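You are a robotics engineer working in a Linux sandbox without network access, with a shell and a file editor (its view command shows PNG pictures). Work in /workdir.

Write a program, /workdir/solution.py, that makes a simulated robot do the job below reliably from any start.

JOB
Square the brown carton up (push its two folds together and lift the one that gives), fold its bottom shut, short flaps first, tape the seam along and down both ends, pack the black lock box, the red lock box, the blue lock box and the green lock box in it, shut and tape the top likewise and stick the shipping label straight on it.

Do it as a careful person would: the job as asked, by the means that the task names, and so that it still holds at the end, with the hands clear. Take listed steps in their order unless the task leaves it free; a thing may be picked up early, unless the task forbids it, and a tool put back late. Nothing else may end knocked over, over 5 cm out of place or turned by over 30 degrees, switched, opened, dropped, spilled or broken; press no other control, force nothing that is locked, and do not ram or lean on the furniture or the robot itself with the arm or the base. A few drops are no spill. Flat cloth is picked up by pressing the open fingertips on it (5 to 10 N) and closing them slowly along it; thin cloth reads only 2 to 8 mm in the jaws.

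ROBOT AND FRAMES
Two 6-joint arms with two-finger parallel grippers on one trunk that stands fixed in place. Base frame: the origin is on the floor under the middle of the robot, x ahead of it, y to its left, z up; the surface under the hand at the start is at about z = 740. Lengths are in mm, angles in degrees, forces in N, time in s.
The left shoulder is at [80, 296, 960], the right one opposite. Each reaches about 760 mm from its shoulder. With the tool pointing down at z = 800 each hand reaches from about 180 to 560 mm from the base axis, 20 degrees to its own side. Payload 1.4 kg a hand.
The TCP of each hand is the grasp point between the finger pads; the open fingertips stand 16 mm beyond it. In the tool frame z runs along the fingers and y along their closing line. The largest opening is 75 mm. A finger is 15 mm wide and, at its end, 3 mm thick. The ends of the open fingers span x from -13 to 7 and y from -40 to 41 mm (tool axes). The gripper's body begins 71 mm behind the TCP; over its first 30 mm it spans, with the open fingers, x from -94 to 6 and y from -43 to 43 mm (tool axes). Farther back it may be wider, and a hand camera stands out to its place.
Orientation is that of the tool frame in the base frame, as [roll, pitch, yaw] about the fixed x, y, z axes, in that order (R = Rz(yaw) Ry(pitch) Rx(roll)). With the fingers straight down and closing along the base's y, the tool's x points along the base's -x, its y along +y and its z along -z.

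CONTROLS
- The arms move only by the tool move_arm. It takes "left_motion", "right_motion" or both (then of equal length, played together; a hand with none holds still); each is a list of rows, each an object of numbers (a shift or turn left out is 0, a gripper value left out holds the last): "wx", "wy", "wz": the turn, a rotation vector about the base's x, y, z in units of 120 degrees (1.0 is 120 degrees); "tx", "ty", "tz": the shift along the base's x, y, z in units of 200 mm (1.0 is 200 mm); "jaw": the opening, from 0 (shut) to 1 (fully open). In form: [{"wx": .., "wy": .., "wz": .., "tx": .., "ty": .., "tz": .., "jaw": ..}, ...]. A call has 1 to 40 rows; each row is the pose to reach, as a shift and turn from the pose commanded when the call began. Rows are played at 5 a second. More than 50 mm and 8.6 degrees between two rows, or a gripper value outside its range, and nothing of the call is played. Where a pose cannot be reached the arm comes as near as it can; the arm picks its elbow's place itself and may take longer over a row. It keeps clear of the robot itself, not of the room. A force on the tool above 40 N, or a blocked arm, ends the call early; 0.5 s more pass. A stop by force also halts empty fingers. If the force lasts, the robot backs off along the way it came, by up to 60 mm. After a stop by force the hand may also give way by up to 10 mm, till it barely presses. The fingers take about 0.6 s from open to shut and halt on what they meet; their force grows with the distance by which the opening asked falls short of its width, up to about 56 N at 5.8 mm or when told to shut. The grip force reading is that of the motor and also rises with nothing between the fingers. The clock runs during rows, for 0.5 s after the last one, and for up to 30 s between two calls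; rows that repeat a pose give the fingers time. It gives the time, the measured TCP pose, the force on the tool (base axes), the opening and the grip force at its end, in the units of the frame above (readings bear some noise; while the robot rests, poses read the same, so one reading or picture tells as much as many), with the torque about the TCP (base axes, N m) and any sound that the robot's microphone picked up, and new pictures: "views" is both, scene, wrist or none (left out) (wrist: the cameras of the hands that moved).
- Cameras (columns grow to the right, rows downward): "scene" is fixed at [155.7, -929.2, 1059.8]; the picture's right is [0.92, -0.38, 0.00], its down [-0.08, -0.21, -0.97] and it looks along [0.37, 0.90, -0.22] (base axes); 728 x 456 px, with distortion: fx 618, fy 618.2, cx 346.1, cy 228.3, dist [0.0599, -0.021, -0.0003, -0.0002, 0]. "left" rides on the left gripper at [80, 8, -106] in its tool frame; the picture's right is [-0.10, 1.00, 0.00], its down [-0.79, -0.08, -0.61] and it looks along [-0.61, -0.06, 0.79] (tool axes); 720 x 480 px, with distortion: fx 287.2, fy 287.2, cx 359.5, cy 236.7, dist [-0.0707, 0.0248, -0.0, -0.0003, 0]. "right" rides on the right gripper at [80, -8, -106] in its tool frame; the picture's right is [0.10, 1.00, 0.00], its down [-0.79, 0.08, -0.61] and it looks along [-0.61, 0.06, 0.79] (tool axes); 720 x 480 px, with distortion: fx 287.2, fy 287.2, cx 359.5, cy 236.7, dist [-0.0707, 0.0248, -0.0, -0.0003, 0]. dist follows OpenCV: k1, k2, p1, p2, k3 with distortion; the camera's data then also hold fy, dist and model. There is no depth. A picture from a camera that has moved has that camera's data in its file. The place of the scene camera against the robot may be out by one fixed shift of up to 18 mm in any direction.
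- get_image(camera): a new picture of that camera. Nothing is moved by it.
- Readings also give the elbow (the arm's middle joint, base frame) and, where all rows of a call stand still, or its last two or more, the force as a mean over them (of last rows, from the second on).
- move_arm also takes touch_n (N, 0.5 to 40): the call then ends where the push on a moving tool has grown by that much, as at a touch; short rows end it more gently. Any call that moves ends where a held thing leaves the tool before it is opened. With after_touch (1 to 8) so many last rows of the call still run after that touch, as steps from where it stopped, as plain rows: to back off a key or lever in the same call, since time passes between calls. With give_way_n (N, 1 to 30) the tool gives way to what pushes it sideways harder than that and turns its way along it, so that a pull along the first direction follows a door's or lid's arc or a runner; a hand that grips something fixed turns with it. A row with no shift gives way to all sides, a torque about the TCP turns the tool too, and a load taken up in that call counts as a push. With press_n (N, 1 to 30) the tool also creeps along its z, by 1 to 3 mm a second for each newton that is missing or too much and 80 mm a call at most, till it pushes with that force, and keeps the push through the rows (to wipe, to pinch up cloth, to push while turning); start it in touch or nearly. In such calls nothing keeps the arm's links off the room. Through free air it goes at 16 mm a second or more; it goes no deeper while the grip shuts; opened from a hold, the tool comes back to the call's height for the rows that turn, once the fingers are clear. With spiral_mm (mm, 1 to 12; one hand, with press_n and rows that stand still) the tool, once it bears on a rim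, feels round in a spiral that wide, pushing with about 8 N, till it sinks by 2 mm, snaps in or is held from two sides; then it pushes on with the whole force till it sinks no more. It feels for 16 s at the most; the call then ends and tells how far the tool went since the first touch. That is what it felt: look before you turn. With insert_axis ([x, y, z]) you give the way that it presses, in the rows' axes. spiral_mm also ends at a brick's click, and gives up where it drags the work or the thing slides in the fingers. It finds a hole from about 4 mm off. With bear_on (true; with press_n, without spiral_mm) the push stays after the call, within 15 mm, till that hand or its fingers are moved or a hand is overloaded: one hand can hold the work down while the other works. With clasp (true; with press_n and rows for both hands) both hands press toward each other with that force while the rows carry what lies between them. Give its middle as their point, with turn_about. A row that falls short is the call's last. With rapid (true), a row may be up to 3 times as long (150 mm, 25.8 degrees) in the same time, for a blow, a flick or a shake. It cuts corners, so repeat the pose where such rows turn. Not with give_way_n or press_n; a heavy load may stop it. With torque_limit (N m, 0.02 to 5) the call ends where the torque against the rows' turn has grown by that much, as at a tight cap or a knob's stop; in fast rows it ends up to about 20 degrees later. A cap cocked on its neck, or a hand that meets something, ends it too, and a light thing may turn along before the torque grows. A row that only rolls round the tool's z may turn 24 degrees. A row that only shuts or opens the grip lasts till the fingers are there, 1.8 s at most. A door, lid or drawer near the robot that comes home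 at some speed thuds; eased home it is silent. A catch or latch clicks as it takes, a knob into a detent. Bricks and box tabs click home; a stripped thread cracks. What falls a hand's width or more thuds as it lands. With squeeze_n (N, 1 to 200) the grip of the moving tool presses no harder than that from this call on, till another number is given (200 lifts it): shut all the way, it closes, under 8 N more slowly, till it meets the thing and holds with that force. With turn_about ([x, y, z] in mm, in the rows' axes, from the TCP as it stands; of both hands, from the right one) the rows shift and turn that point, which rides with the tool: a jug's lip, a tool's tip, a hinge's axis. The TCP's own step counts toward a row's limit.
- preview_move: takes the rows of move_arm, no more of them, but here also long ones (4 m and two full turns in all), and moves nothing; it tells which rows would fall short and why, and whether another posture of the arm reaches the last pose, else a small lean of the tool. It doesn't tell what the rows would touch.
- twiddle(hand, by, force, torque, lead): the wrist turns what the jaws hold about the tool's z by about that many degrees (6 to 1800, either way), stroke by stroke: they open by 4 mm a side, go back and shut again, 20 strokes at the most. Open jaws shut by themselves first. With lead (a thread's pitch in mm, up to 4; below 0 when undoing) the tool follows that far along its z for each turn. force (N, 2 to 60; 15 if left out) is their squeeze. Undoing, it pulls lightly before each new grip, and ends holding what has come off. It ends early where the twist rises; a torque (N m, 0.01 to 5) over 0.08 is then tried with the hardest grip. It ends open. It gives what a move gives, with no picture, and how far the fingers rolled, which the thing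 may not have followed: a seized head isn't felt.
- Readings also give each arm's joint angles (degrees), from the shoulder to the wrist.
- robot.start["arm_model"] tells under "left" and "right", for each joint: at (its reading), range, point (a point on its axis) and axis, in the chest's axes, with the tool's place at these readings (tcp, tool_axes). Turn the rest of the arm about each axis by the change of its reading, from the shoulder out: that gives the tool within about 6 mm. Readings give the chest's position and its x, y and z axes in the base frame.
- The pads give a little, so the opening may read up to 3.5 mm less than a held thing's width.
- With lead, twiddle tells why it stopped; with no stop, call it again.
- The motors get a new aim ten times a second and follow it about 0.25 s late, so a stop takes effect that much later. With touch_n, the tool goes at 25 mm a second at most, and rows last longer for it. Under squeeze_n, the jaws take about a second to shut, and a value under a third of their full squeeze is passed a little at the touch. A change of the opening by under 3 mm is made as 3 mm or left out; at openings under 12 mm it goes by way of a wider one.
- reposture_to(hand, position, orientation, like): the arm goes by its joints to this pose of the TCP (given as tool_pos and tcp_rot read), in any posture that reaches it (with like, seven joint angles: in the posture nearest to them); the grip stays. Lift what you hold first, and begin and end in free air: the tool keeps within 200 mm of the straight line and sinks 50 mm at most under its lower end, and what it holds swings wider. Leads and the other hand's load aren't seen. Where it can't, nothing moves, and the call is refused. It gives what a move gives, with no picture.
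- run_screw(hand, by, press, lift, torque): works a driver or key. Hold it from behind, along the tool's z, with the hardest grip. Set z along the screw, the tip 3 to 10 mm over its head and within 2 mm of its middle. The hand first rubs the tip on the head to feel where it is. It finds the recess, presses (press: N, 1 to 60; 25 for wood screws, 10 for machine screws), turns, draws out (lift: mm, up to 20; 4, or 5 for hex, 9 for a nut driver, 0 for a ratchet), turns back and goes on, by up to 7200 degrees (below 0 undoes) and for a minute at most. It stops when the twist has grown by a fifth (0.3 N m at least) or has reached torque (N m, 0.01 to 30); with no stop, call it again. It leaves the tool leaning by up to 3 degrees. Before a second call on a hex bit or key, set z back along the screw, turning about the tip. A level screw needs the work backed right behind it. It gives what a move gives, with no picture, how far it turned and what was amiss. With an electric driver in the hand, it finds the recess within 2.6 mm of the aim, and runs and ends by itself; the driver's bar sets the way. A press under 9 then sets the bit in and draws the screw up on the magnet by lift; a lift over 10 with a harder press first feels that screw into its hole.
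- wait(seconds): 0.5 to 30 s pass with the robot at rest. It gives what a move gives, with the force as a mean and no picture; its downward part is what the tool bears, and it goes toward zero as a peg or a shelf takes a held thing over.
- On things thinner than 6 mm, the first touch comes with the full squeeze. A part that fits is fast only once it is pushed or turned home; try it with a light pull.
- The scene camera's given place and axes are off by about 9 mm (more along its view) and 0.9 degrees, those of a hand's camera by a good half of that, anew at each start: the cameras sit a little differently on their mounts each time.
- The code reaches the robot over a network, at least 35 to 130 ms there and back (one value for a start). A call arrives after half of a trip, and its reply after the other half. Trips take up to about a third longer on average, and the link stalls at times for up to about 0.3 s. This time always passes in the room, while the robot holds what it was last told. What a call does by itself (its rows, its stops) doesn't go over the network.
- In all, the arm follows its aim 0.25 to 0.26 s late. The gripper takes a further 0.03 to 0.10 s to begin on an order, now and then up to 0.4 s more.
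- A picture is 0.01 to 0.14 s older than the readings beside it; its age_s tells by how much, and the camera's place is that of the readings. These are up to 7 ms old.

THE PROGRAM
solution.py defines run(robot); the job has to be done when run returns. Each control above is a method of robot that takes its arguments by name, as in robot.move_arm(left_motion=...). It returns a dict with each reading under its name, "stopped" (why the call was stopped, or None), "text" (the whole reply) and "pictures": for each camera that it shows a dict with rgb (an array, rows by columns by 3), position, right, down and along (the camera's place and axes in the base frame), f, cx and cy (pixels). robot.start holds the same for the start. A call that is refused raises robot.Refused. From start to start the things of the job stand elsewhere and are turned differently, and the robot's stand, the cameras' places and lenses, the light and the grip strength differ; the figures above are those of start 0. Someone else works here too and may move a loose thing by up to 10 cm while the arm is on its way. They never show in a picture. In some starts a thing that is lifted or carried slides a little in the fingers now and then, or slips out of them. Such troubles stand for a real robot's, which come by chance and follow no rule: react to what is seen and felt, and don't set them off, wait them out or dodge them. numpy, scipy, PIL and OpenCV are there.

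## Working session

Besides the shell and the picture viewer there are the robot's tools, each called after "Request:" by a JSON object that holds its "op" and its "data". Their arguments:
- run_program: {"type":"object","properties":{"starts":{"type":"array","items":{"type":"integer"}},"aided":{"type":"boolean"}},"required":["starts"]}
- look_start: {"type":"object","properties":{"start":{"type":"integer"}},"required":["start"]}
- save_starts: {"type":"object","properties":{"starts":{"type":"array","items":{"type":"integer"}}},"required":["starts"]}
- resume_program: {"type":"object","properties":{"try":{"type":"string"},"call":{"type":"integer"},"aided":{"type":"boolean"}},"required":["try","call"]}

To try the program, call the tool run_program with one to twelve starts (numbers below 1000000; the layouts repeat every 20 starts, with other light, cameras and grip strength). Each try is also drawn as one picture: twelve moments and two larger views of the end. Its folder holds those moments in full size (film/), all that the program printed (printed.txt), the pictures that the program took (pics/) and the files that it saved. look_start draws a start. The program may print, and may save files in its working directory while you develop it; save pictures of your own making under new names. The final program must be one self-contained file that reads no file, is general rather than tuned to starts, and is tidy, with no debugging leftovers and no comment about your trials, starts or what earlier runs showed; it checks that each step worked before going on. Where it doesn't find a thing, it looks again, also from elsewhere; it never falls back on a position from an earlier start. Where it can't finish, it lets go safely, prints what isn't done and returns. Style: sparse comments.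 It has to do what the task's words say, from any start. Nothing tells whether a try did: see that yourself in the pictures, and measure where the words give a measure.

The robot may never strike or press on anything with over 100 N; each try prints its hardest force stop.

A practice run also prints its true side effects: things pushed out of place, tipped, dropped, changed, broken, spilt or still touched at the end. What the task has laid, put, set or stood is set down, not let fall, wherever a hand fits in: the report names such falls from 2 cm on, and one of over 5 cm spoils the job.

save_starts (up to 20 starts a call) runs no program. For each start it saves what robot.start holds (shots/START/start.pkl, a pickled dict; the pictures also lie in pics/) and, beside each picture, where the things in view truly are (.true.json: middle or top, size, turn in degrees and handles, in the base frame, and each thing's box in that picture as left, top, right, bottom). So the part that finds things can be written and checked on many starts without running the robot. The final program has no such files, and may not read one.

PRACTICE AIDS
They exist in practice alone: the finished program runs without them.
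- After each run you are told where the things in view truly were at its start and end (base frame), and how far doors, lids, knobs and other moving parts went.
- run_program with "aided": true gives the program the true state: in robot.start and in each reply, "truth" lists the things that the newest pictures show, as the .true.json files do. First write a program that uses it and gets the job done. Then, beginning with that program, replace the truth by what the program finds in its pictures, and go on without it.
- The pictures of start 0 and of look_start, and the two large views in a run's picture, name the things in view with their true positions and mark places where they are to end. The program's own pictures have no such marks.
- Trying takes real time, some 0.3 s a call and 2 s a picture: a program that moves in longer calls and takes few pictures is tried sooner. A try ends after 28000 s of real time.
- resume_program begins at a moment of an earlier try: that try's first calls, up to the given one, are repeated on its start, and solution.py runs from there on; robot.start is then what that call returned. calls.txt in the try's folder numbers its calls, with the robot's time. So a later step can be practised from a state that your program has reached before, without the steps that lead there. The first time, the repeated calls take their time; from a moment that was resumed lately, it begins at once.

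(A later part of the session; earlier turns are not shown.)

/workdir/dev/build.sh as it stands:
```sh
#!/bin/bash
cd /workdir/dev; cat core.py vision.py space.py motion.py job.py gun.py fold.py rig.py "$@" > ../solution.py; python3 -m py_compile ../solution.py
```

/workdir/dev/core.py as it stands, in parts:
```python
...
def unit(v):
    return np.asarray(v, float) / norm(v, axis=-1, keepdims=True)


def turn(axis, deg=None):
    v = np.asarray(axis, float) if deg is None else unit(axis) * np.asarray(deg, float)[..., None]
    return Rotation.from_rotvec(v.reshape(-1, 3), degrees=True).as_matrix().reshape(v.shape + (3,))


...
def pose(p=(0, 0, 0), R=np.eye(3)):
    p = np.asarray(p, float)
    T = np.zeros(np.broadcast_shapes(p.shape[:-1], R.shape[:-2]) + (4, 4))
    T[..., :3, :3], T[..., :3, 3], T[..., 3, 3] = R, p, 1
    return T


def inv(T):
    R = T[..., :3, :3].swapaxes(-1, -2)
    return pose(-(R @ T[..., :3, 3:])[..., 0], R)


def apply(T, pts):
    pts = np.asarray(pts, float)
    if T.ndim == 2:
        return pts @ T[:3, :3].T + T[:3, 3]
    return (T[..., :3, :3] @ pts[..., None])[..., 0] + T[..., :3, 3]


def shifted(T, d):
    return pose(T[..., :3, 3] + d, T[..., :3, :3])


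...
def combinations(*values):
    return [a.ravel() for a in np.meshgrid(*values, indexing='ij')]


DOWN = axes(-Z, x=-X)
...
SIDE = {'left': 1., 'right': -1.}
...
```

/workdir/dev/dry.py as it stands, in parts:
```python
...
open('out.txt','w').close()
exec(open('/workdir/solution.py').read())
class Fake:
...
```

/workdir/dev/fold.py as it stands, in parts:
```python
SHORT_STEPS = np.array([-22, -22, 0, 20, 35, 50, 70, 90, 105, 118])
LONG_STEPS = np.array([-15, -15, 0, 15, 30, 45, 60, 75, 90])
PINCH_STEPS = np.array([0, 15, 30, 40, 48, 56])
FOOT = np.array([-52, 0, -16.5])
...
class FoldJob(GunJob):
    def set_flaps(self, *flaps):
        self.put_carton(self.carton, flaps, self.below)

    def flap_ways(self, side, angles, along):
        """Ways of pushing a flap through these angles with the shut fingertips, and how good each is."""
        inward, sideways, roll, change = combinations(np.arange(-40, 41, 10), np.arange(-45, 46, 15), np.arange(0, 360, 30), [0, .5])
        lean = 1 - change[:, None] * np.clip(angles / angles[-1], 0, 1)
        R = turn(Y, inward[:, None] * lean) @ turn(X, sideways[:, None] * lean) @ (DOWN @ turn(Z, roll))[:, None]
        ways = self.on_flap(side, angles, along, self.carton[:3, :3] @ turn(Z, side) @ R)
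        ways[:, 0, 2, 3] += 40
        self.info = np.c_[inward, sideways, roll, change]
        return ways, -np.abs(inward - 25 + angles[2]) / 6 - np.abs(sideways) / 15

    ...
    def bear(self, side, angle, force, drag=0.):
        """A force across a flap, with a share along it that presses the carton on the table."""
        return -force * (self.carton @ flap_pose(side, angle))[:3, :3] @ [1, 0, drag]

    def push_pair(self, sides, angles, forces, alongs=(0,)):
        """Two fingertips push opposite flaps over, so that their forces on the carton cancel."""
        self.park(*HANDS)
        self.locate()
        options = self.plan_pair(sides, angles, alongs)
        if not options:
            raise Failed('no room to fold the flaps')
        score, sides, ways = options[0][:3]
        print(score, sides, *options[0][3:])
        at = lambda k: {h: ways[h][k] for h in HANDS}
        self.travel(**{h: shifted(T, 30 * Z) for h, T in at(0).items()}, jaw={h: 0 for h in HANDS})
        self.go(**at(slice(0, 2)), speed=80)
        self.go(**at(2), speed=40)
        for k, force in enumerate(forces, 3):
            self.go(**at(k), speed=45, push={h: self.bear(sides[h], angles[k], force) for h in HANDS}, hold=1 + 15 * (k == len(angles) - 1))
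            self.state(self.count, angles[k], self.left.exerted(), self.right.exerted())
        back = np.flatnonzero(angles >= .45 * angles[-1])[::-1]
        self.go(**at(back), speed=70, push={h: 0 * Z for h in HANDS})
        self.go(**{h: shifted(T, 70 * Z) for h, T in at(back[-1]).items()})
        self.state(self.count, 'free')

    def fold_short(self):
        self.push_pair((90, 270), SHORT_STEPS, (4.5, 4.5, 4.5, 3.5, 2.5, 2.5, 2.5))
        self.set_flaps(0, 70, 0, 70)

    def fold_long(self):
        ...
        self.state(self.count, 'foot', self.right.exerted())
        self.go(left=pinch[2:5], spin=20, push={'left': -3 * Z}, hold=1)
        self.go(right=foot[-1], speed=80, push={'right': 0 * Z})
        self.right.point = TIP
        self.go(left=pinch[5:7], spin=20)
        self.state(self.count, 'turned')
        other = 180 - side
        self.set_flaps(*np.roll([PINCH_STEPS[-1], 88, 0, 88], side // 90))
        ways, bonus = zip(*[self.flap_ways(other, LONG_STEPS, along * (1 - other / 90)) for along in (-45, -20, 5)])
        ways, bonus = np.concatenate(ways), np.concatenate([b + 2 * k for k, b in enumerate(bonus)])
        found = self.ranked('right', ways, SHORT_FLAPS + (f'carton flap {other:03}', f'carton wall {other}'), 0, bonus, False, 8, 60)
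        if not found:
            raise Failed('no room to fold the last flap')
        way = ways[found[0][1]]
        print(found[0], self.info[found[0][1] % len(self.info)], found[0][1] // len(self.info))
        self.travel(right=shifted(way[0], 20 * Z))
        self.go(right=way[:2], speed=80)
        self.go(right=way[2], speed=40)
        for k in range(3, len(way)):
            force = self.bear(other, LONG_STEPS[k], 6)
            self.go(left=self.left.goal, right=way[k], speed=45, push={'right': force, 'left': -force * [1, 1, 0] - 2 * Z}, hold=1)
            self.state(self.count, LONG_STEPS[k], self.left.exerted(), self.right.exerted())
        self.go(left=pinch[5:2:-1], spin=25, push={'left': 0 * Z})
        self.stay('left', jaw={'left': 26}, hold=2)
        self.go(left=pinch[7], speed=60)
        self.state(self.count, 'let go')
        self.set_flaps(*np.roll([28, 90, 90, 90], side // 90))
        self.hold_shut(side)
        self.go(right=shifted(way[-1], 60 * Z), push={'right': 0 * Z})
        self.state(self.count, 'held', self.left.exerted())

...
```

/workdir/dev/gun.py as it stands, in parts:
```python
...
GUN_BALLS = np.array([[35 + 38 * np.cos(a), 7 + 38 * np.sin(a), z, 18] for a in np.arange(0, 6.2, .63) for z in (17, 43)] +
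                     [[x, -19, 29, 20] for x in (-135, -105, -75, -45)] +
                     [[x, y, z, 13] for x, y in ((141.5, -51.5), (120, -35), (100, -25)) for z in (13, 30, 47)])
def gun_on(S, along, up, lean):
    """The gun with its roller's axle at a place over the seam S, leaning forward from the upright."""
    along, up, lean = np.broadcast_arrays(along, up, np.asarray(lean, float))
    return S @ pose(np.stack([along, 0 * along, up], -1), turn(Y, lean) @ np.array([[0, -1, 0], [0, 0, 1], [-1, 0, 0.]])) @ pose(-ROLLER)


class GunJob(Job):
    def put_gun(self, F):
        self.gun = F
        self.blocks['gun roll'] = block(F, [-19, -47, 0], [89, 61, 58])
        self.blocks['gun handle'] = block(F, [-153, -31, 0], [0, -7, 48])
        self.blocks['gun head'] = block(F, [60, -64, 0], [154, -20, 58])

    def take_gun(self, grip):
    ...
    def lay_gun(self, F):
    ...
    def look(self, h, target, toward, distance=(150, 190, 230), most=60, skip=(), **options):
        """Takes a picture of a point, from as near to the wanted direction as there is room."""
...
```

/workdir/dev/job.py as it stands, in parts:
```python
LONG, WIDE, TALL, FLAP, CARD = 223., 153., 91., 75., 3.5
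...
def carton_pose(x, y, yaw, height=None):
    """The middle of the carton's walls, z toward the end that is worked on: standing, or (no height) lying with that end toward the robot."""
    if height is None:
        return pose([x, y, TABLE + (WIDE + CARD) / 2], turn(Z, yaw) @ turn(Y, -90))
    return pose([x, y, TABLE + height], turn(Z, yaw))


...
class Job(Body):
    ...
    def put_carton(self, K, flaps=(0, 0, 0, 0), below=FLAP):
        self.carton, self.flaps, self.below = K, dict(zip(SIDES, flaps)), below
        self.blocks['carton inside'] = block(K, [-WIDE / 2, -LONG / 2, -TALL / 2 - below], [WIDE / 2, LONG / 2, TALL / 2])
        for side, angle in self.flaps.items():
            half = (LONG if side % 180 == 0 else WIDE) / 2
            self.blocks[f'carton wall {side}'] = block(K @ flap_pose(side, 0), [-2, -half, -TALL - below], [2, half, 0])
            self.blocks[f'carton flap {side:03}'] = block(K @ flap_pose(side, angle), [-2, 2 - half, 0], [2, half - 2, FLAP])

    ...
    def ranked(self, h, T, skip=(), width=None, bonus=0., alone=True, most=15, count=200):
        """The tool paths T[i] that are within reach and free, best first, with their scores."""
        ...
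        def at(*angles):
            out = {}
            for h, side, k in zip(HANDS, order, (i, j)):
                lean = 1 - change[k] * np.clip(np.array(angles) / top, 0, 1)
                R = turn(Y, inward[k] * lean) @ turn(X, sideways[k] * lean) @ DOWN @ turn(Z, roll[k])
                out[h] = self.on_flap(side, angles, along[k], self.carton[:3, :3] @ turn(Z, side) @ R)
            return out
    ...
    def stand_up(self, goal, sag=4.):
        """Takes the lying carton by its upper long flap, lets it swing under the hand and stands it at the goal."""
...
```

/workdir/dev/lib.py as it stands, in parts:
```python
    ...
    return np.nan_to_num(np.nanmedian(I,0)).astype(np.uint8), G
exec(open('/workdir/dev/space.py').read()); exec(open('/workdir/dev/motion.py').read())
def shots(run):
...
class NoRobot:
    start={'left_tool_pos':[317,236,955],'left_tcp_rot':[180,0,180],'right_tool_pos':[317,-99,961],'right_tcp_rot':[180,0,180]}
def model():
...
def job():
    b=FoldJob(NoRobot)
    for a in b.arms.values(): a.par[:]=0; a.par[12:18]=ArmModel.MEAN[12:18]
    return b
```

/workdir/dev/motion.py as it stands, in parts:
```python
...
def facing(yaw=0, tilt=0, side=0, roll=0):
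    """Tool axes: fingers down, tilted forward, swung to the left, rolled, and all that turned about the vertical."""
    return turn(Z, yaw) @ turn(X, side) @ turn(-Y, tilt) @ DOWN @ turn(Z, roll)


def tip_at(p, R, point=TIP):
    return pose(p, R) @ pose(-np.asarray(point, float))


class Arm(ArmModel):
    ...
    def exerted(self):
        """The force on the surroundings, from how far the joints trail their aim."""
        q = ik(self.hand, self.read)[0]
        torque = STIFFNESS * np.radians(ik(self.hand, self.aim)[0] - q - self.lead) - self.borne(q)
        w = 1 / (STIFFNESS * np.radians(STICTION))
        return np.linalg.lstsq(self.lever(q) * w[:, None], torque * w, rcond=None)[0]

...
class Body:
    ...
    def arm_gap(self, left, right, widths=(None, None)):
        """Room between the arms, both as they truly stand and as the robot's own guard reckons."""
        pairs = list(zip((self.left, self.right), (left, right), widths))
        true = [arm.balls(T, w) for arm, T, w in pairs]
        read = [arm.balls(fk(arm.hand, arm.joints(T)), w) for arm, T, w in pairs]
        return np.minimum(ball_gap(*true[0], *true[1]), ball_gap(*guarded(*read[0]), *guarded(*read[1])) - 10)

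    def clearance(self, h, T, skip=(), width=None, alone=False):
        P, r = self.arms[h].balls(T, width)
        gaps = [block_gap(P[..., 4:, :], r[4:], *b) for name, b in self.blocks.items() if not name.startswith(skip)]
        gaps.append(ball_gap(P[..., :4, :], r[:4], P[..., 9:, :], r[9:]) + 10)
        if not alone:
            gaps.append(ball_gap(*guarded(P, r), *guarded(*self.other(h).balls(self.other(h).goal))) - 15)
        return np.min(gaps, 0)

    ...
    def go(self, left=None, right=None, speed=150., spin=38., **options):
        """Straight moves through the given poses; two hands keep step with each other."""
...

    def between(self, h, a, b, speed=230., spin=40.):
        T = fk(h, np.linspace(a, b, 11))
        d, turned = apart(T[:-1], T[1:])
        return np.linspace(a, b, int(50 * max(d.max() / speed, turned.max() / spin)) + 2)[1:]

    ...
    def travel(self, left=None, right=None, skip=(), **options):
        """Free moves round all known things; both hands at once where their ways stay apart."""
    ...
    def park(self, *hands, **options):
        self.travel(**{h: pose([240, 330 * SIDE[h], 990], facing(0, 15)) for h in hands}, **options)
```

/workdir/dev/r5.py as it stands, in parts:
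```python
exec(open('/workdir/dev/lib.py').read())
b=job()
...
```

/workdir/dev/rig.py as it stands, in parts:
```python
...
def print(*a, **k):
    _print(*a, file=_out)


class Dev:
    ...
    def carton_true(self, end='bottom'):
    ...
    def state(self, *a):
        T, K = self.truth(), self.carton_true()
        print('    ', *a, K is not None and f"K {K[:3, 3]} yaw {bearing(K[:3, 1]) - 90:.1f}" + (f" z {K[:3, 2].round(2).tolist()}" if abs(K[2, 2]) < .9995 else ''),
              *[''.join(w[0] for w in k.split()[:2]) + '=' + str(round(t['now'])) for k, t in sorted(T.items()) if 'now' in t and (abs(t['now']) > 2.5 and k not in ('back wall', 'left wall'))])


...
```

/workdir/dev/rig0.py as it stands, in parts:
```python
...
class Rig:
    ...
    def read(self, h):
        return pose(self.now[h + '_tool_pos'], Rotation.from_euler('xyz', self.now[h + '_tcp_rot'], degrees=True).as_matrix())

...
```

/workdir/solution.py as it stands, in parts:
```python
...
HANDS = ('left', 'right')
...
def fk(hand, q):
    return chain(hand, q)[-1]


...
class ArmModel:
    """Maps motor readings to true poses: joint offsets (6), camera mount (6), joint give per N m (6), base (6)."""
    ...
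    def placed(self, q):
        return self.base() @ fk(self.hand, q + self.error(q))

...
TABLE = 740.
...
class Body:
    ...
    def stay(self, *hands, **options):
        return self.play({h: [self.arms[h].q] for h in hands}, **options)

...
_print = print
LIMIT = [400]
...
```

View /workdir/v/m.png

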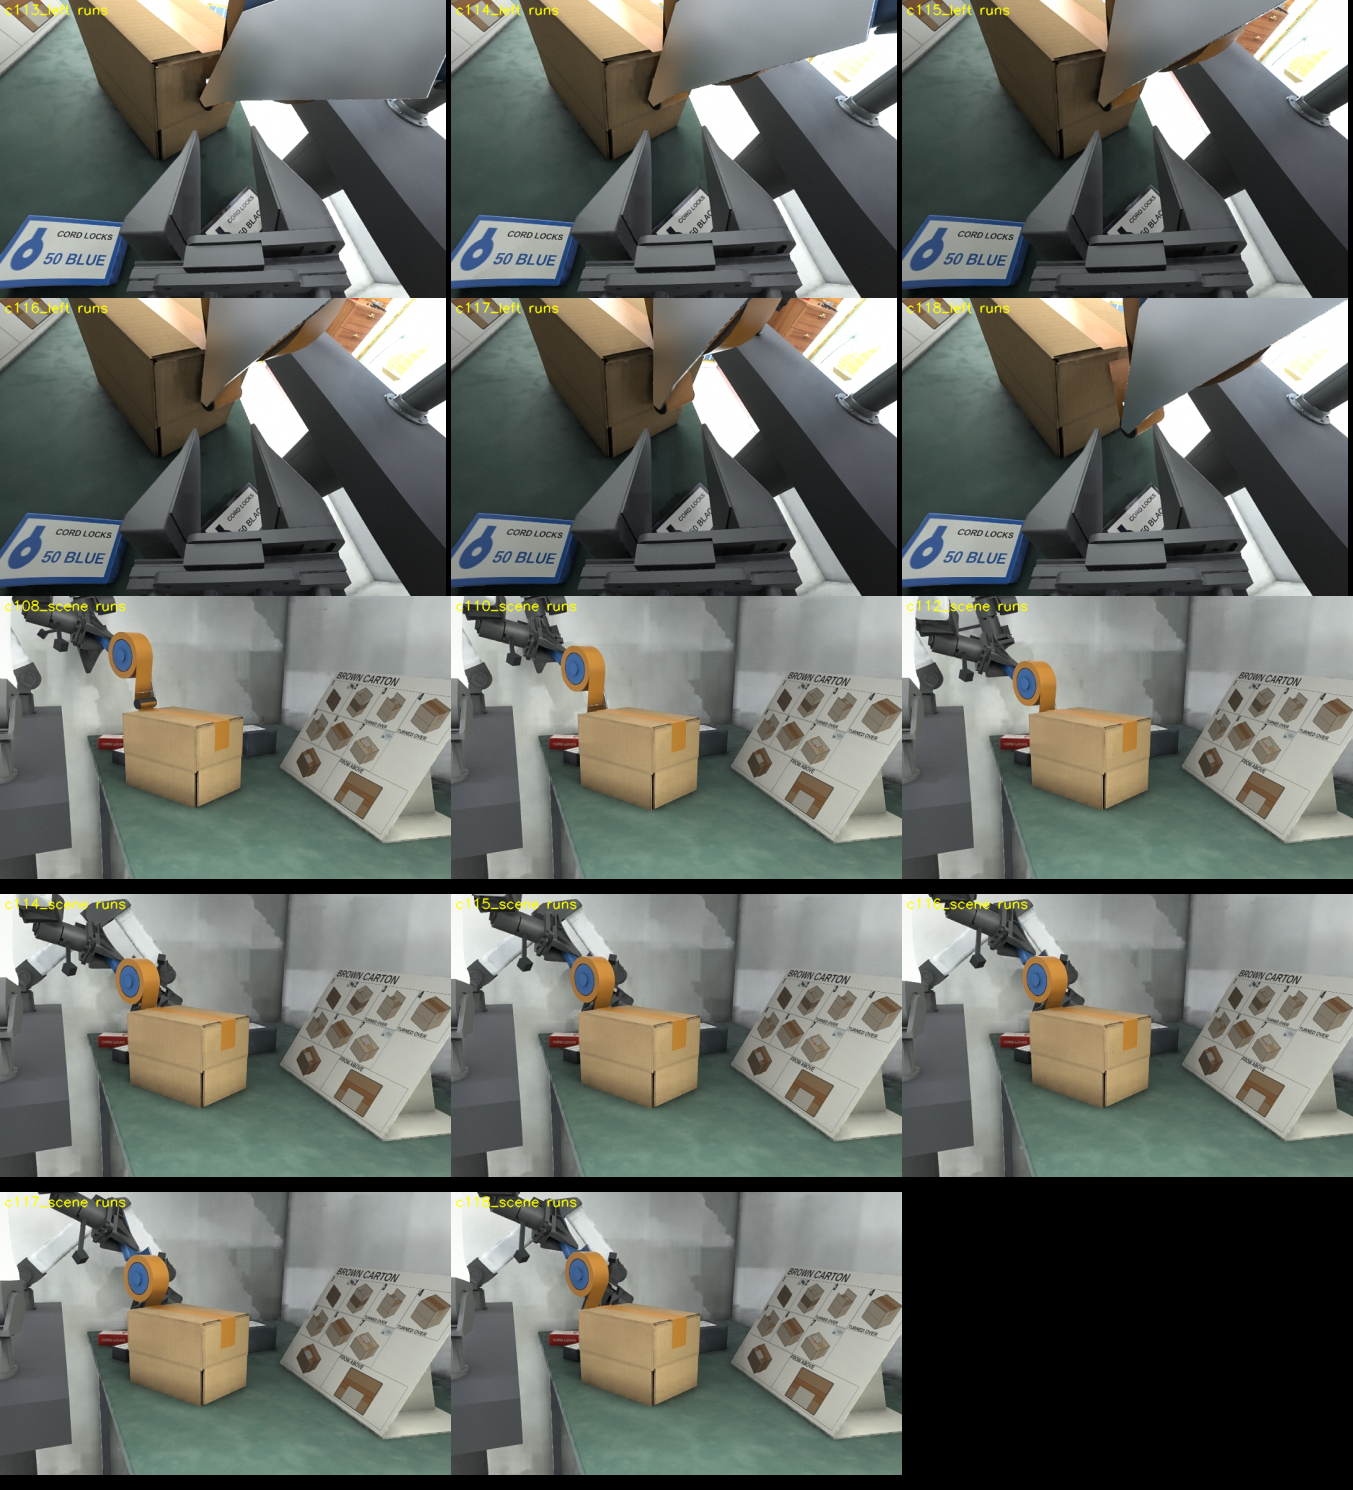

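```bash
cd /workdir && cat > dev/r6.py <<'E'
exec(open('/workdir/dev/lib.py').read())
b=job()
grip=pose([-47,-19,24],facing(0,25,0,180))
b.right.held=np.c_[apply(inv(grip),GUN_BALLS[:,:3]),GUN_BALLS[:,3]]; b.right.width=22
s=np.array([0,50,100,130,125,125,130.]); z=np.array([12,12,12,12,-20,-55,-55.]); lean=[12,30,50,54,54,54,24]
for x,y,yaw in ((405,-125,28),(420,-160,20),(440,-120,35),(420,-200,20),(400,-220,10)):
  for below in (75,4):
    b.put_carton(carton_pose(x,y,yaw,TALL/2+below),(90,90,90,90),below)
    S=b.carton@pose((TALL/2+2)*Z,turn(Z,90))
    Rr=gun_on(S,s,z,lean)@grip
    along,lat,az,tilt,roll=combinations([-20,30,60,90],[-62],np.arange(0,360,20),[10,20,30,40,50,60],np.arange(0,360,30))
    R=turn(Z,az)@turn(-Y,tilt)@DOWN@turn(Z,roll)
    T=tip_at(apply(S,np.c_[along,lat,0*lat]),R)
    room=b.left.room(T); ok=np.flatnonzero(room>5)
    c=b.clearance('left',T[ok],('carton',),0,True); ok=ok[c>10]
    g=np.array([b.arm_gap(T[ok],r[None],(0,22)) for r in Rr])
    out=[]
    for a in (-20,30,60,90):
        m=along[ok]==a
        if m.any():
            k=np.flatnonzero(m)[np.minimum(g.min(0),room[ok]+20)[m].argmax()]; i=ok[k]
            out.append(f's{a}: az{az[i]} t{tilt[i]} r{roll[i]} room{room[i]:.0f} gap{g[:,k].round().astype(int).tolist()}')
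    print(x,y,yaw,below,'right room %.0f'%b.right.room(Rr).min()); print('   '+'\n   '.join(out[1:]))
E
time python3 dev/r6.py
```

```text
405 -125 28 75 right room 20
   s30: az280 t50 r240 room37 gap[21, -9, -29, -31, -35, -41, -32]
   s60: az260 t50 r180 room7 gap[44, 14, -3, -24, -22, -29, 28]
   s90: az260 t60 r210 room29 gap[72, 30, 7, -19, -10, -17, 15]
405 -125 28 4 right room 20
   s30: az260 t60 r210 room31 gap[22, 15, -6, -34, -21, -33, 13]
   s60: az260 t60 r210 room30 gap[45, 14, 7, -19, -20, -29, 15]
   s90: az260 t60 r210 room29 gap[71, 29, 7, -8, -18, -23, 15]
420 -160 20 75 right room 19
   s30: az260 t60 r240 room29 gap[22, 17, -46, -62, -61, -42, -20]
   s60: az260 t60 r210 room29 gap[45, 14, -27, -48, -38, -53, 3]
   s90: az260 t60 r240 room31 gap[72, 29, -15, -38, -35, -49, 7]
420 -160 20 4 right room 19
   s30: az260 t60 r240 room32 gap[22, 18, -38, -57, -51, -64, -20]
   s60: az260 t60 r210 room29 gap[44, 14, -16, -44, -57, -57, 4]
   s90: az260 t60 r210 room30 gap[71, 29, -13, -45, -52, -47, 2]
440 -120 35 75 right room 27
   s30: az280 t60 r300 room44 gap[25, 16, -8, -9, 3, -8, 9]
   s60: az280 t60 r300 room42 gap[47, 15, -1, 2, 6, -5, 24]
   s90: az260 t60 r0 room31 gap[73, 18, 10, 6, 9, 6, 13]
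440 -120 35 4 right room 27
   s30: az280 t60 r300 room44 gap[25, 16, 12, -1, -1, -8, 8]
   s60: az260 t40 r180 room10 gap[42, 5, 17, 1, 6, 6, 27]
   s90: az260 t50 r180 room13 gap[70, 28, 18, 15, 17, 15, 22]
420 -200 20 75 right room 20
   s30: az260 t60 r240 room18 gap[23, 17, -31, -52, -49, -42, -20]
   s60: az260 t60 r210 room23 gap[45, 14, -19, -40, -21, -30, 3]
   s90: az260 t60 r210 room27 gap[72, 29, -6, -24, -22, -25, 2]
420 -200 20 4 right room 20
   s30: az260 t60 r210 room20 gap[22, 4, -27, -47, -31, -44, 3]
   s60: az260 t60 r210 room23 gap[45, 14, -12, -20, -32, -37, 3]
   s90: az260 t60 r210 room27 gap[71, 29, -6, -21, -27, -27, 2]
400 -220 10 75 right room 16
   s30: az260 t50 r210 room15 gap[21, -28, -66, -71, -65, -65, -10]
   s60: az260 t50 r240 room12 gap[43, 13, -54, -69, -58, -64, -29]
   s90: az260 t40 r240 room8 gap[69, 27, -54, -64, -49, -67, -45]
400 -220 10 4 right room 16
   s30: az0 t60 r90 room8 gap[-44, -77, -56, -32, -56, -85, -61]
   s60: az300 t50 r330 room64 gap[44, -25, -77, -78, -48, -35, -72]
   s90: az300 t40 r270 room44 gap[66, 13, -65, -68, -40, -23, -41]
real	0m14.043s
user	0m9.726s
sys	0m4.238s
```

```bash
cd /workdir && cat > dev/r7.py <<'E'
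exec(open('/workdir/dev/lib.py').read())
b=job()
s=np.array([60,105,130,125,125,130.]); z=np.array([12,12,12,-20,-55,-55.]); lean=[25,38,42,45,46,24]
s1=np.array([-150,-125,-125.,-50]); z1=np.array([-55,-55,15,12.]); lean1=[0,0,2,10]
along,lat,az,tilt,roll=combinations([50,80],[-52],np.arange(220,330,15),[30,40,50,60,70],np.arange(0,360,30))
R=turn(Z,az)@turn(-Y,tilt)@DOWN@turn(Z,roll)
for x,y,yaw in ((405,-125,28),(405,-125,40),(430,-125,28),(430,-125,40),(430,-80,40),(430,-170,28),(430,-170,40),(450,-125,50)):
  row=[]
  for gt in (0,12,25,35):
    grip=pose([-47,-19,24],facing(0,gt,0,180))
    b.right.held=np.c_[apply(inv(grip),GUN_BALLS[:,:3]),GUN_BALLS[:,3]]; b.right.width=22
    res=[]
    for below in (75,4):
      b.put_carton(carton_pose(x,y,yaw,TALL/2+below),(90,90,90,90),below)
      S=b.carton@pose((TALL/2+2)*Z,turn(Z,90))
      Rr=gun_on(S,s,z,lean)@grip; A=np.r_[Rr,gun_on(S,s1,z1,lean1)@grip]
      rr=min(b.right.room(A).min(),b.clearance('right',A,'carton',22,True).min())
      T=tip_at(apply(S,np.c_[along,lat,0*lat]),R)
      room=b.left.room(T); ok=np.flatnonzero(room>5)
      c=b.clearance('left',T[ok],('carton',),0,True); ok=ok[c>10]
      g=np.array([b.arm_gap(T[ok],r[None],(0,22)) for r in Rr]).min(0)
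      res+=[rr]+[g[along[ok]==a].max(initial=-99) for a in (50,80)]
    row.append('%d: R%3d L%3d %3d / R%3d L%3d %3d'%(gt,*res))
  print(x,y,yaw,' | '.join(row))
E
time python3 dev/r7.py
```

```text
405 -125 28 0: R 16 L-14   0 / R 12 L  0  11 | 12: R 16 L-14  -1 / R 24 L  0  11 | 25: R 23 L-14  -4 / R 22 L -9   0 | 35: R 25 L-33 -24 / R 23 L-31 -28
405 -125 40 0: R  7 L  9  13 / R  4 L  9  13 | 12: R  4 L  9  13 / R  5 L  9  12 | 25: R  3 L  8  12 / R  4 L  8  12 | 35: R  8 L  8  12 / R 11 L  8  12
430 -125 28 0: R 26 L-18  -5 / R 13 L -8   0 | 12: R 25 L-18  -6 / R 29 L -8   0 | 25: R 27 L-19  -8 / R 27 L-16  -5 | 35: R 26 L-37 -26 / R 26 L-37 -29
430 -125 40 0: R 14 L  9  13 / R  5 L  9  13 | 12: R 10 L  8  12 / R 14 L  8  12 | 25: R 11 L  8  12 / R 15 L  8  12 | 35: R 16 L  8  12 / R 21 L  8  12
430 -80 40 0: R 14 L  7  13 / R 10 L  9  12 | 12: R 12 L  6  12 / R 19 L  9  12 | 25: R 15 L  6  12 / R 20 L  9  12 | 35: R 22 L -7   2 / R 24 L -5   0
430 -170 28 0: R 21 L  0   9 / R  7 L  0  10 | 12: R 19 L  0   8 / R 29 L  0  10 | 25: R 25 L -4   6 / R 29 L -3   6 | 35: R 27 L-14  -4 / R 27 L-18 -10
430 -170 40 0: R 18 L  8  13 / R  0 L  8  13 | 12: R 14 L  8  12 / R 15 L  8  12 | 25: R 11 L  7  12 / R 13 L  8  12 | 35: R 12 L  7  12 / R 14 L  7  12
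450 -125 50 0: R 18 L  8  13 / R -1 L  8  13 | 12: R 15 L  8  13 / R 16 L  8  12 | 25: R 12 L  7  12 / R 12 L  7  12 | 35: R  9 L  7  12 / R 13 L  7  12
real	0m41.399s
user	0m29.875s
sys	0m11.386s
```

```bash
cd /workdir && cat >> dev/gun.py <<'E'

    def steady(self, rights):
        """The left fingertips press the carton down beside the seam, clear of these poses of the right hand."""
        along, azimuth, tilt, roll = combinations([65, 80], np.arange(220, 330, 15), [30, 40, 50, 60], np.arange(0, 360, 30))
        T = tip_at(apply(self.seam, np.c_[along, 0 * along - 53, 0 * along]), facing(azimuth, tilt, 0, roll))
        ways = shifted(T[:, None], np.array([30, 0])[:, None] * Z)
        score, i = np.array(self.ranked('left', ways, ('carton inside', 'carton flap', 'carton wall'), 0, -tilt / 10, count=400)).T
        i = i.astype(int)
        gap = np.min([self.arm_gap(T[i], right[None], (0, None)) for right in rights], 0)
        k = np.argmax(np.minimum(gap, 12) + score / 3)
        print('steady', gap[k], score[k], along[i[k]], azimuth[i[k]], tilt[i[k]], roll[i[k]])
        self.go(left=shifted(self.left.goal, 25 * Z), push={'left': 0 * Z}, speed=50)
        self.travel(left=ways[i[k], 0], jaw={'left': 0})
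        self.go(left=shifted(T[i[k]], 2 * Z), speed=50)
        self.go(left=T[i[k]], speed=5, push={'left': -14 * Z})
        self.state(self.count, 'steady', self.left.exerted(), apply(inv(self.seam), self.left.tip))
E
cat > dev/e27.py <<'E'


SRC = ('049_start0', None)


def main(g):
    g.quiet = True
    g.set_flaps(90, 90, 90, 90)
    g.steady(gun_on(g.seam, [60, 105, 130, 125, 125, 130.], [12, 12, 12, -20, -55, -55.], [25, 38, 42, 45, 46, 24]) @ g.grip)
    for s in (45, 75, 105):
        g.roll(s, 12, np.interp(s, [15, 105], [15, 40]), [0, 0, -4], Z)
    g.roll(113, 14, 42, [0, 0, 0])
    g.roll(135, 12, 44, [0, 0, 0])
    g.roll(135, -10, 46, [0, 0, 0])
    for z, f in ((-10, 1), (-25, 1), (-25, 2), (-40, 2), (-40, 3), (-55, 3)):
        g.roll(125, z, 46, [-f, 0, 0], X, left=g.left.goal, views='both' if z == -55 else None)
    for s, lean in ((126, 38), (129, 31), (132, 24)):
        g.roll(s, -55, lean, [-3, 0, 0], left=g.left.goal, views='both')
    g.roll(160, -55, 30, [0, 0, 0], left=g.left.goal, views='both')
    g.go(left=shifted(g.left.goal, 25 * Z), push={'left': 0 * Z}, speed=50)
    g.look('left', apply(g.seam, [113, 0, -30]), g.seam[:3, :3] @ [.8, -1, .4], (190, 230, 270, 310), 100)
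E
dev/build.sh e27.py && time python3 dev/dry.py 99
```

```text
resumed 99 237.2
steady -7.746186389866992 9.0 80 250 60 210
#120 t=273.4 (2) | l [415.7 -22.2 932.9] err [-0.  0. -0.] F [-0. -0. -0.] w 39.9 heard: rip
#121 t=278.6 (3) | l [388.1  82.5 958.8] err [0. 0. 0.] F [ 0. -0. -0.] w 39.9 heard: rip
real	0m3.815s
user	0m3.682s
sys	0m0.275s
```

Request:
{"op": "resume_program", "data": {"try": "049_start0", "call": 99, "aided": true}}

```text
start 0: the program ran to its end; ended at 255 s after 7 calls; force stops 0; side effects: ct gun is still touched; ct carton back bottom is still touched; picture: runs/050_start0/film.png
truly, at the start (base frame, mm): brown carton middle [415.0, -91.0, 742.0], turned -110.0 degrees; black lock box middle [336.0, 121.0, 758.0], turned -149.0 degrees; brown carton inside top [378.0, -78.0, 818.0], turned -110.0 degrees; red lock box middle [314.0, 288.0, 758.0], turned 158.0 degrees; blue lock box middle [522.0, 112.0, 758.0], turned 165.0 degrees; green lock box middle [478.0, 234.0, 758.0], turned -9.0 degrees; shipping label middle [679.0, 115.0, 815.0], turned -83.0 degrees; brown carton front bottom flap middle [336.0, -63.0, 742.0], turned to 0.0 degrees (shut 90.0, open 0.0); brown carton left bottom flap middle [352.0, -31.0, 748.0], turned to 0.0 degrees (shut 90.0, open 0.0); brown carton back bottom flap middle [286.0, -204.0, 751.0], turned to 0.0 degrees (shut 90.0, open 0.0); brown carton left wall middle [427.0, -58.0, 748.0], turned to 2.0 degrees (shut 90.0, open 0.0); brown carton back wall middle [365.0, -232.0, 751.0], turned to 178.0 degrees (shut 90.0, open 0.0); brown carton right bottom flap middle [278.0, -239.0, 744.0], turned to -0.0 degrees (shut 90.0, open 0.0); brown carton right wall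 middle [353.0, -266.0, 744.0], turned to 2.0 degrees (shut 90.0, open 0.0); brown carton left top flap middle [502.0, -85.0, 748.0], turned to 0.0 degrees (shut 90.0, open 0.0); brown carton front top flap middle [494.0, -120.0, 742.0], turned to 0.0 degrees (shut 90.0, open 0.0)
truly, at the end (base frame, mm): brown carton middle [342.0, -155.0, 861.0], turned -60.0 degrees; black lock box middle [336.0, 121.0, 758.0], turned -149.0 degrees; brown carton inside top [409.0, -117.0, 901.0], turned -60.0 degrees; red lock box middle [314.0, 288.0, 758.0], turned 158.0 degrees; green lock box middle [478.0, 234.0, 758.0], turned -9.0 degrees; shipping label middle [679.0, 115.0, 815.0], turned -83.0 degrees; brown carton left bottom flap middle [373.0, -54.0, 903.0], turned to 90.0 degrees (shut 90.0, open 0.0); blue tape gun middle [337.0, 7.0, 1062.0], turned -61.0 degrees; brown carton left wall middle [355.0, -20.0, 861.0], turned to 89.3 degrees (shut 90.0, open 0.0); brown carton back bottom flap middle [444.0, -99.0, 907.0], turned to 90.3 degrees (shut 90.0, open 0.0); brown carton back wall middle [477.0, -81.0, 861.0], turned to 90.7 degrees (shut 90.0, open 0.0); brown carton front bottom flap middle [376.0, -136.0, 907.0], turned to 90.3 degrees (shut 90.0, open 0.0); brown carton left top flap middle [355.0, -20.0, 782.0], turned to 0.0 degrees (shut 90.0, open 0.0); brown carton back top flap middle [477.0, -81.0, 778.0], turned to -0.4 degrees (shut 90.0, open 0.0); brown carton right bottom flap middle [446.0, -182.0, 903.0], turned to 90.0 degrees (shut 90.0, open 0.0); brown carton front top flap middle [343.0, -154.0, 778.0], turned to 1.4 degrees (shut 90.0, open 0.0)
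truly, parts that move: brown carton front bottom flap turns from 90 (shut) to 0 (open) degrees: 0 at the start, 0 to 90.3 on the way, 90.3 at the end; brown carton left bottom flap turns from 90 (shut) to 0 (open) degrees: 0 at the start, 0 to 90 on the way, 90 at the end; brown carton back bottom flap turns from 90 (shut) to 0 (open) degrees: 0 at the start, 0 to 90.3 on the way, 90.3 at the end; brown carton left wall turns from 90 (shut) to 0 (open) degrees: 2 at the start, 2 to 89.3 on the way, 89.3 at the end; brown carton back wall turns from 90 (shut) to 0 (open) degrees: 178 at the start, 90.7 to 178 on the way, 90.7 at the end; brown carton right bottom flap turns from 90 (shut) to 0 (open) degrees: -0 at the start, -0 to 90 on the way, 90 at the end; brown carton right wall turns from 90 (shut) to 0 (open) degrees: 2 at the start, 2 to 89.3 on the way, 89.3 at the end; brown carton left top flap turns from 90 (shut) to 0 (open) degrees: 0 at the start, 0 to 0 on the way, 0 at the end
```

```bash
cd /workdir && cat runs/050_start0/out.txt | cut -c1-420
```

```text
resumed 99 237.2
steady -7.746186389866992 9.0 80 250 60 210
     103 steady [  0.7  -1.1 -15.9] [ 78.8 -52.8  10.4] K [ 409.6 -118.1  861.3] yaw 29.1 bb=90 fb=90 lb=90 rb=90
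#104 t=249.8 (33) | l [416.5 -23.5 918.5] err [ 0.5 -1.2 10.5] F [  0.5  -0.9 -16. ] w 0.0 | r [390.  -87.6 925.9] err [-0.7  0.1 -0.6] F [ 0.5 -0.2 -4.9] w 21.8 heard: rip
     104 45 12 23.333333333333336 F [-0.4 -0.3 -4.9] err [-3.2  1.6  0. ] bias [-6.   0.   5.9] trim [-1.7  0.1  0.6] K [ 409.5 -117.8  861.4] yaw 29.0 bb=90 fb=90 lb=90 rb=90
#105 t=252.3 (40) | l [416.6 -23.4 918.5] err [ 0.6 -1.1 10.5] F [  0.5  -1.  -16. ] w 0.0 | r [376.3 -58.5 925.4] err [ 0.4  1.  -1.1] F [-0.8  0.  -3.1] w 21.8 heard: rip, rip
     105 75 12 31.666666666666668 F [ 0.4  0.6 -3.1] err [-1.1 -0.7  0. ] bias [-6.   0.   5.4] trim [-1.1  0.5  0.6] K [ 409.5 -117.8  861.3] yaw 29.1 bb=90 fb=90 lb=90 rb=90
#106 t=254.7 (45) | l [416.7 -23.4 918.5] err [ 0.7 -1.1 10.5] F [  0.5  -1.  -16. ] w 0.0 | r [361.4 -36.6 924.9] err [ 0.8 -3.6 -1.2] F [-3.4  0.9 -0.2] w 21.8 right hand out of reach, approached as far as the arm can: row 9 (row 9: the arm would meet the other arm; short by 7.0 mm and 1.0 degrees) heard: rip
FAILED an arm fell short of its aim
```

```bash
cd /workdir && python3 - <<'E'
s=open('dev/fold.py').read()
s=s.replace("PINCH_STEPS = np.array([0, 15, 30, 40, 48, 56])","PINCH_STEPS = np.array([0, 15, 27, 38, 45, 52])")
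s=s.replace("LONG_STEPS = np.array([-15, -15, 0, 15, 30, 45, 60, 75, 90])","LONG_STEPS = np.array([-15, -15, 0, 15, 30, 44, 58, 74, 90])")
a=s.index("        for k in range(3, len(way)):\n            force = self.bear(other")
b=s.index("        self.stay('left', jaw={'left': 26}, hold=2)\n        self.go(left=pinch[7]")
s=s[:a]+'''        for k, j in zip(range(3, len(way)), (6, 6, 5, 4, 3, 3)):
            force = self.bear(other, LONG_STEPS[k], 6)
            self.go(left=pinch[j], right=way[k], speed=45, spin=25, push={'right': force, 'left': -force * [1, 1, 0] - 2 * Z}, hold=1)
            self.state(self.count, LONG_STEPS[k], self.left.exerted(), self.right.exerted())
        self.stay('left', push={'left': 0 * Z})
'''+s[b:]
s=s.replace("for along in (-45, -20, 5)])","for along in (-30, 0, 25)])")
open('dev/fold.py','w').write(s)
s=open('dev/gun.py').read()
s+='''
    def tape(self):
        self.seam = self.carton @ pose((TALL / 2 + 2) * Z, turn(Z, 90))
        self.bias, self.trim = np.zeros(3), np.zeros(3)
        self.travel(right=gun_on(self.seam, -160, -55, 0) @ self.grip)
        self.roll(-138, -55, 0, 0 * X)
        self.roll(-127, -55, 0, 1.5 * X, X)
        for z in (-55, -35, -15, -2):
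            self.roll(-125, z, 0, 3.5 * X, X)
        self.roll(-126, 8, 1, X)
        self.roll(-120, 20, 2, 0 * X)
        self.roll(-106, 20, 4, 0 * X)
        self.roll(-104, 16, 5, -3 * Z, Z)
        for s in (-85, -50, -15):
            self.roll(s, 12, np.interp(s, [-100, -15], [5, 12]), -4 * Z, Z)
        self.steady(gun_on(self.seam, [60, 105, 130, 125, 125, 130.], [12, 12, 12, -20, -55, -55.], [25, 38, 42, 45, 46, 24]) @ self.grip)
        for s in (15, 45, 75, 105):
            self.roll(s, 12, np.interp(s, [-15, 105], [12, 40]), -4 * Z, Z)
        self.roll(113, 14, 42, 0 * X)
        self.roll(135, 12, 44, 0 * X)
        self.roll(135, -10, 46, 0 * X)
'''
open('dev/gun.py','w').write(s)
E
cat > dev/scan.py <<'E'
# dry runs of the folding and taping over carton poses
import os, sys
os.makedirs('/tmp/dry%d'%os.getpid(), exist_ok=True); os.chdir('/tmp/dry%d'%os.getpid())
exec(open('/workdir/solution.py').read()); LIMIT[0]=1e9
class Fake:
    start={'left_tool_pos':[317,236,955],'left_tcp_rot':[180,0,180],'right_tool_pos':[317,-99,961],'right_tcp_rot':[180,0,180],'time':0}
class Dry(FoldJob):
    def state(s,*a): pass
    def locate(s): pass
    def play(s, paths, jaw=None, push=None, **k):
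        for h,p in paths.items():
            a=s.arms[h]; a.q=p[-1]; a.read=a.aim=fk(h,a.q)
            if h in (jaw or {}): a.width=max(jaw[h],22*(len(a.held)>0))
        if len(s.right.held):
            for k in range(0,max(map(len,paths.values()))):
                T=[s.arms[h].placed(paths[h][min(k,len(paths[h])-1)]) if h in paths else s.arms[h].goal for h in HANDS]
                s.gap=min(s.gap,s.arm_gap(*T)); s.rr=min(s.rr,s.right.room(T[1]))
def trial(x,y,yaw,below,gt=25):
    global print
    out=[]
    def print(*a): out.append(a)
    g=Dry(Fake); g.gap=g.rr=99
    for a in g.arms.values(): a.par[:]=0; a.par[12:18]=ArmModel.MEAN[12:18]
    g.put_carton(carton_pose(x,y,yaw,TALL/2+below),(0,0,0,0),below)
    try:
        g.fold_short(); g.fold_long()
        g.put_gun(pose([400,-490,TABLE],turn(Z,60))); g.take_gun(pose([-47,-19,24],facing(0,gt,0,180))); g.tape()
        for z,l in ((-10,46),(-55,46),(-55,24)): g.roll(125,z,l,0*X)
    except Failed as e: out.append((str(e),))
    f=lambda a: '%.0f'%a[0][0] if isinstance(a[0],tuple) else ('%.0f'%a[0] if not isinstance(a[0],str) else a[0][:40]+(' %.0f'%a[1] if len(a)>1 else ''))
    return ' '.join(f(a) for a in out)+' gap %.0f room %.0f'%(g.gap,g.rr)
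for spec in sys.argv[1:]:
    x,y,yaw=map(float,spec.split(','))
    _print(spec,' | '.join(trial(x,y,yaw,b) for b in (75,4)),flush=True)
os._exit(0)
E
dev/build.sh e27.py; export OMP_NUM_THREADS=1 OPENBLAS_NUM_THREADS=1; (timeout 550 python3 dev/scan.py 405,-125,36 425,-125,36 425,-125,44 425,-80,40 425,-170,36 410,-170,32 > /tmp/s1 &  timeout 550 python3 dev/scan.py 445,-125,44 445,-170,40 445,-80,48 425,-210,32 410,-80,38 425,-40,44 > /tmp/s2; wait); cat /tmp/s1 /tmp/s2
```

```text
Traceback (most recent call last):
  File "/workdir/dev/scan.py", line 34, in <module>
    _print(spec,' | '.join(trial(x,y,yaw,b) for b in (75,4)),flush=True)
                ~~~~~~~~~~^^^^^^^^^^^^^^^^^^^^^^^^^^^^^^^^^^
  File "/workdir/dev/scan.py", line 34, in <genexpr>
    _print(spec,' | '.join(trial(x,y,yaw,b) for b in (75,4)),flush=True)
                           ~~~~~^^^^^^^^^^^
  File "/workdir/dev/scan.py", line 26, in trial
    g.fold_short(); g.fold_long()
    ~~~~~~~~~~~~^^
  File "<string>", line 1097, in fold_short
  File "<string>", line 1090, in push_pair
AttributeError: 'Dry' object has no attribute 'count'
Traceback (most recent call last):
  File "/workdir/dev/scan.py", line 34, in <module>
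    _print(spec,' | '.join(trial(x,y,yaw,b) for b in (75,4)),flush=True)
                ~~~~~~~~~~^^^^^^^^^^^^^^^^^^^^^^^^^^^^^^^^^^
  File "/workdir/dev/scan.py", line 34, in <genexpr>
    _print(spec,' | '.join(trial(x,y,yaw,b) for b in (75,4)),flush=True)
                           ~~~~~^^^^^^^^^^^
  File "/workdir/dev/scan.py", line 26, in trial
    g.fold_short(); g.fold_long()
    ~~~~~~~~~~~~^^
  File "<string>", line 1097, in fold_short
  File "<string>", line 1090, in push_pair
AttributeError: 'Dry' object has no attribute 'count'
```

```bash
cd /workdir && sed -i 's/^class Dry(FoldJob):/class Dry(FoldJob):\n    count=0/' dev/scan.py; export OMP_NUM_THREADS=1 OPENBLAS_NUM_THREADS=1; (timeout 550 python3 dev/scan.py 405,-125,36 425,-125,36 425,-125,44 425,-80,40 425,-170,36 410,-170,32 > /tmp/s1 &  timeout 550 python3 dev/scan.py 445,-125,44 445,-170,40 445,-80,48 425,-210,32 410,-80,38 425,-40,44 > /tmp/s2; wait); cat /tmp/s1 /tmp/s2
```

```text
405,-125,36 31 the right hand cannot reach [ 484. -245. gap 99 room 99 | 36 47 18 16 steady 12 gap 5 room 28
425,-125,36 28 45 18 16 steady 12 gap 6 room 31 | 33 47 18 16 steady 11 gap 6 room 31
425,-125,44 29 42 18 16 steady 12 gap 5 room 31 | 30 47 18 16 steady 11 gap 4 room 31
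425,-80,40 31 the right hand cannot reach [ 511. -193. gap 99 room 99 | 35 45 18 16 steady 11 gap 7 room 31
425,-170,36 29 43 18 16 steady 12 gap 5 room 31 | 35 47 18 16 steady 11 gap 4 room 31
410,-170,32 33 the right hand cannot reach [ 480. -295. gap 99 room 99 | 34 47 18 16 steady 11 gap 5 room 28
445,-125,44 24 39 18 16 steady 12 gap 5 room 31 | 31 the right hand cannot reach [ 539. -232. gap 99 room 99
445,-170,40 29 39 18 16 steady 12 gap 5 room 31 | 30 44 18 16 steady 11 gap 4 room 31
445,-80,48 23 38 18 16 steady 12 gap 4 room 31 | 23 43 18 16 steady 12 gap 4 room 31
425,-210,32 31 the right hand cannot reach [ 494. -334. gap 99 room 99 | 31 48 18 16 steady 11 gap 4 room 31
410,-80,38 31 45 18 16 steady 12 gap 3 room 29 | 35 43 18 16 steady 12 gap 7 room 29
425,-40,44 30 43 18 16 steady 12 gap 1 room 31 | 33 41 18 16 steady 12 gap 6 room 31
```

```bash
cd /workdir && python3 - <<'E'
s=open('dev/fold.py').read()
s=s.replace("        ways[:, 0, 2, 3] += 40\n","        ways[:, 0, 2, 3] += 45\n")
s=s.replace("self.travel(**{h: shifted(T, 30 * Z) for h, T in at(0).items()}, jaw={h: 0 for h in HANDS})\n        self.go(**at(slice(0, 2)), speed=80)","self.travel(**at(0), jaw={h: 0 for h in HANDS})\n        self.go(**at(1), speed=80)")
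s=s.replace("self.go(**{h: shifted(T, 70 * Z) for h, T in at(back[-1]).items()})","self.go(**{h: self.above(h, 60) for h in HANDS})")
s=s.replace("self.travel(right=shifted(way[0], 20 * Z))\n        self.go(right=way[:2], speed=80)","self.travel(right=way[0])\n        self.go(right=way[1], speed=80)")
s=s.replace("self.go(right=shifted(way[-1], 60 * Z), push={'right': 0 * Z})","self.go(right=self.above('right', 60), push={'right': 0 * Z})")
open('dev/fold.py','w').write(s)
s=open('dev/motion.py').read()
s=s.replace("    def between(self",'''    def above(self, h, height):
        """The hand's pose raised, and leant as far as its reach demands."""
        arm = self.arms[h]
        out = np.cross(unit((arm.goal[:3, 3] - [60, 300 * SIDE[h], 0]) * [1, 1, 0]), Z)
        T = pose(arm.goal[:3, 3] + height * Z, turn(out, np.arange(0, 31, 3)) @ arm.goal[:3, :3])
        return T[np.argmax(np.minimum(arm.room(T), 3))]

    def between(self''')
open('dev/motion.py','w').write(s)
E
cat > dev/e28.py <<'E'


SRC = ('028_start0', None)


def main(g):
    g.quiet = True
    del g.blocks['carton']; g.put_carton(g.carton_true()); g.park(*HANDS)
    goal = carton_pose(425, -135, 39, TALL / 2 + FLAP)
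    g.stand_up(goal)
    g.put_carton(goal)
    g.fold_short()
    g.fold_long()
    g.take_gun(pose([-66, -19, 24], facing(0, 0)))
    g.lay_gun(pose([400, -490, TABLE], turn(Z, 60)))
    g.take_gun(pose([-47, -19, 24], facing(0, 25, 0, 180)))
    g.locate()
    g.tape()
    for z, f in ((-10, 1), (-25, 1), (-25, 2), (-40, 2), (-40, 3), (-55, 3)):
        g.roll(125, z, 46, [-f, 0, 0], X, left=g.left.goal, views='both' if z == -55 else None)
    for s, lean in ((126, 38), (129, 31), (132, 24)):
        g.roll(s, -55, lean, [-3, 0, 0], left=g.left.goal, views='both')
    g.roll(160, -55, 30, [0, 0, 0], left=g.left.goal, views='both')
    g.go(left=shifted(g.left.goal, 25 * Z), push={'left': 0 * Z}, speed=50)
    g.look('left', apply(g.seam, [113, 0, -30]), g.seam[:3, :3] @ [.8, -1, .4], (190, 230, 270, 310), 100)
E
dev/build.sh e28.py; export OMP_NUM_THREADS=1 OPENBLAS_NUM_THREADS=1; (timeout 550 python3 dev/scan.py 425,-135,39 405,-125,36 > /tmp/s1 &  timeout 550 python3 dev/scan.py 425,-80,40 445,-125,44 > /tmp/s2; wait); cat /tmp/s1 /tmp/s2; python3 dev/dry.py 24
```

```text
425,-135,39 23 43 18 16 steady 12 gap 5 room 31 | 30 47 18 16 steady 11 gap 5 room 31
405,-125,36 34 45 18 16 steady 12 gap 7 room 28 | 35 47 18 16 steady 12 gap 5 room 28
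425,-80,40 31 45 18 16 steady 12 gap 7 room 31 | 35 45 18 16 steady 11 gap 7 room 31
445,-125,44 28 39 18 16 steady 12 gap 5 room 31 | 24 43 18 16 steady 12 gap 4 room 31
resumed 24 81.9
stand {'left': (88, 12.570790516848206), 'right': (419, 13.575650849986346)} right 50 45 -90 -20 [-122.2]
29.938439793075254 {'left': 90, 'right': 270} 0 [ 30. -15. 150.   0.] [ 10.   30.  300.    0.5]
38.3949067765903 0 [ 1 80 80 90] [-20 -90 -10 -10]
(18.166666666666668, 4289) [ 30.    0.  240.    0.5] 2
(16.0, 65) 50 -90 90
steady 10.077906811462547 9.0 65 250 60 180
     119 132 -55 24 F [-3.2  0.2  0.6] err [1.2 0.3 0.5] bias [-13.4   0.   13.6] trim [-4.3  1.1  1.1] K [418.7 -88.6 818.7] yaw -18.8 z [-0.95, 0.32, 0.0] rw=91
     120 160 -55 30 F [-0. -0. -0.] err [-4.4  1.1  1.1] bias [-13.4   0.   13.6] trim [-1.7  0.4  0.4] K [418.7 -88.6 818.7] yaw -18.8 z [-0.95, 0.32, 0.0] rw=91
```

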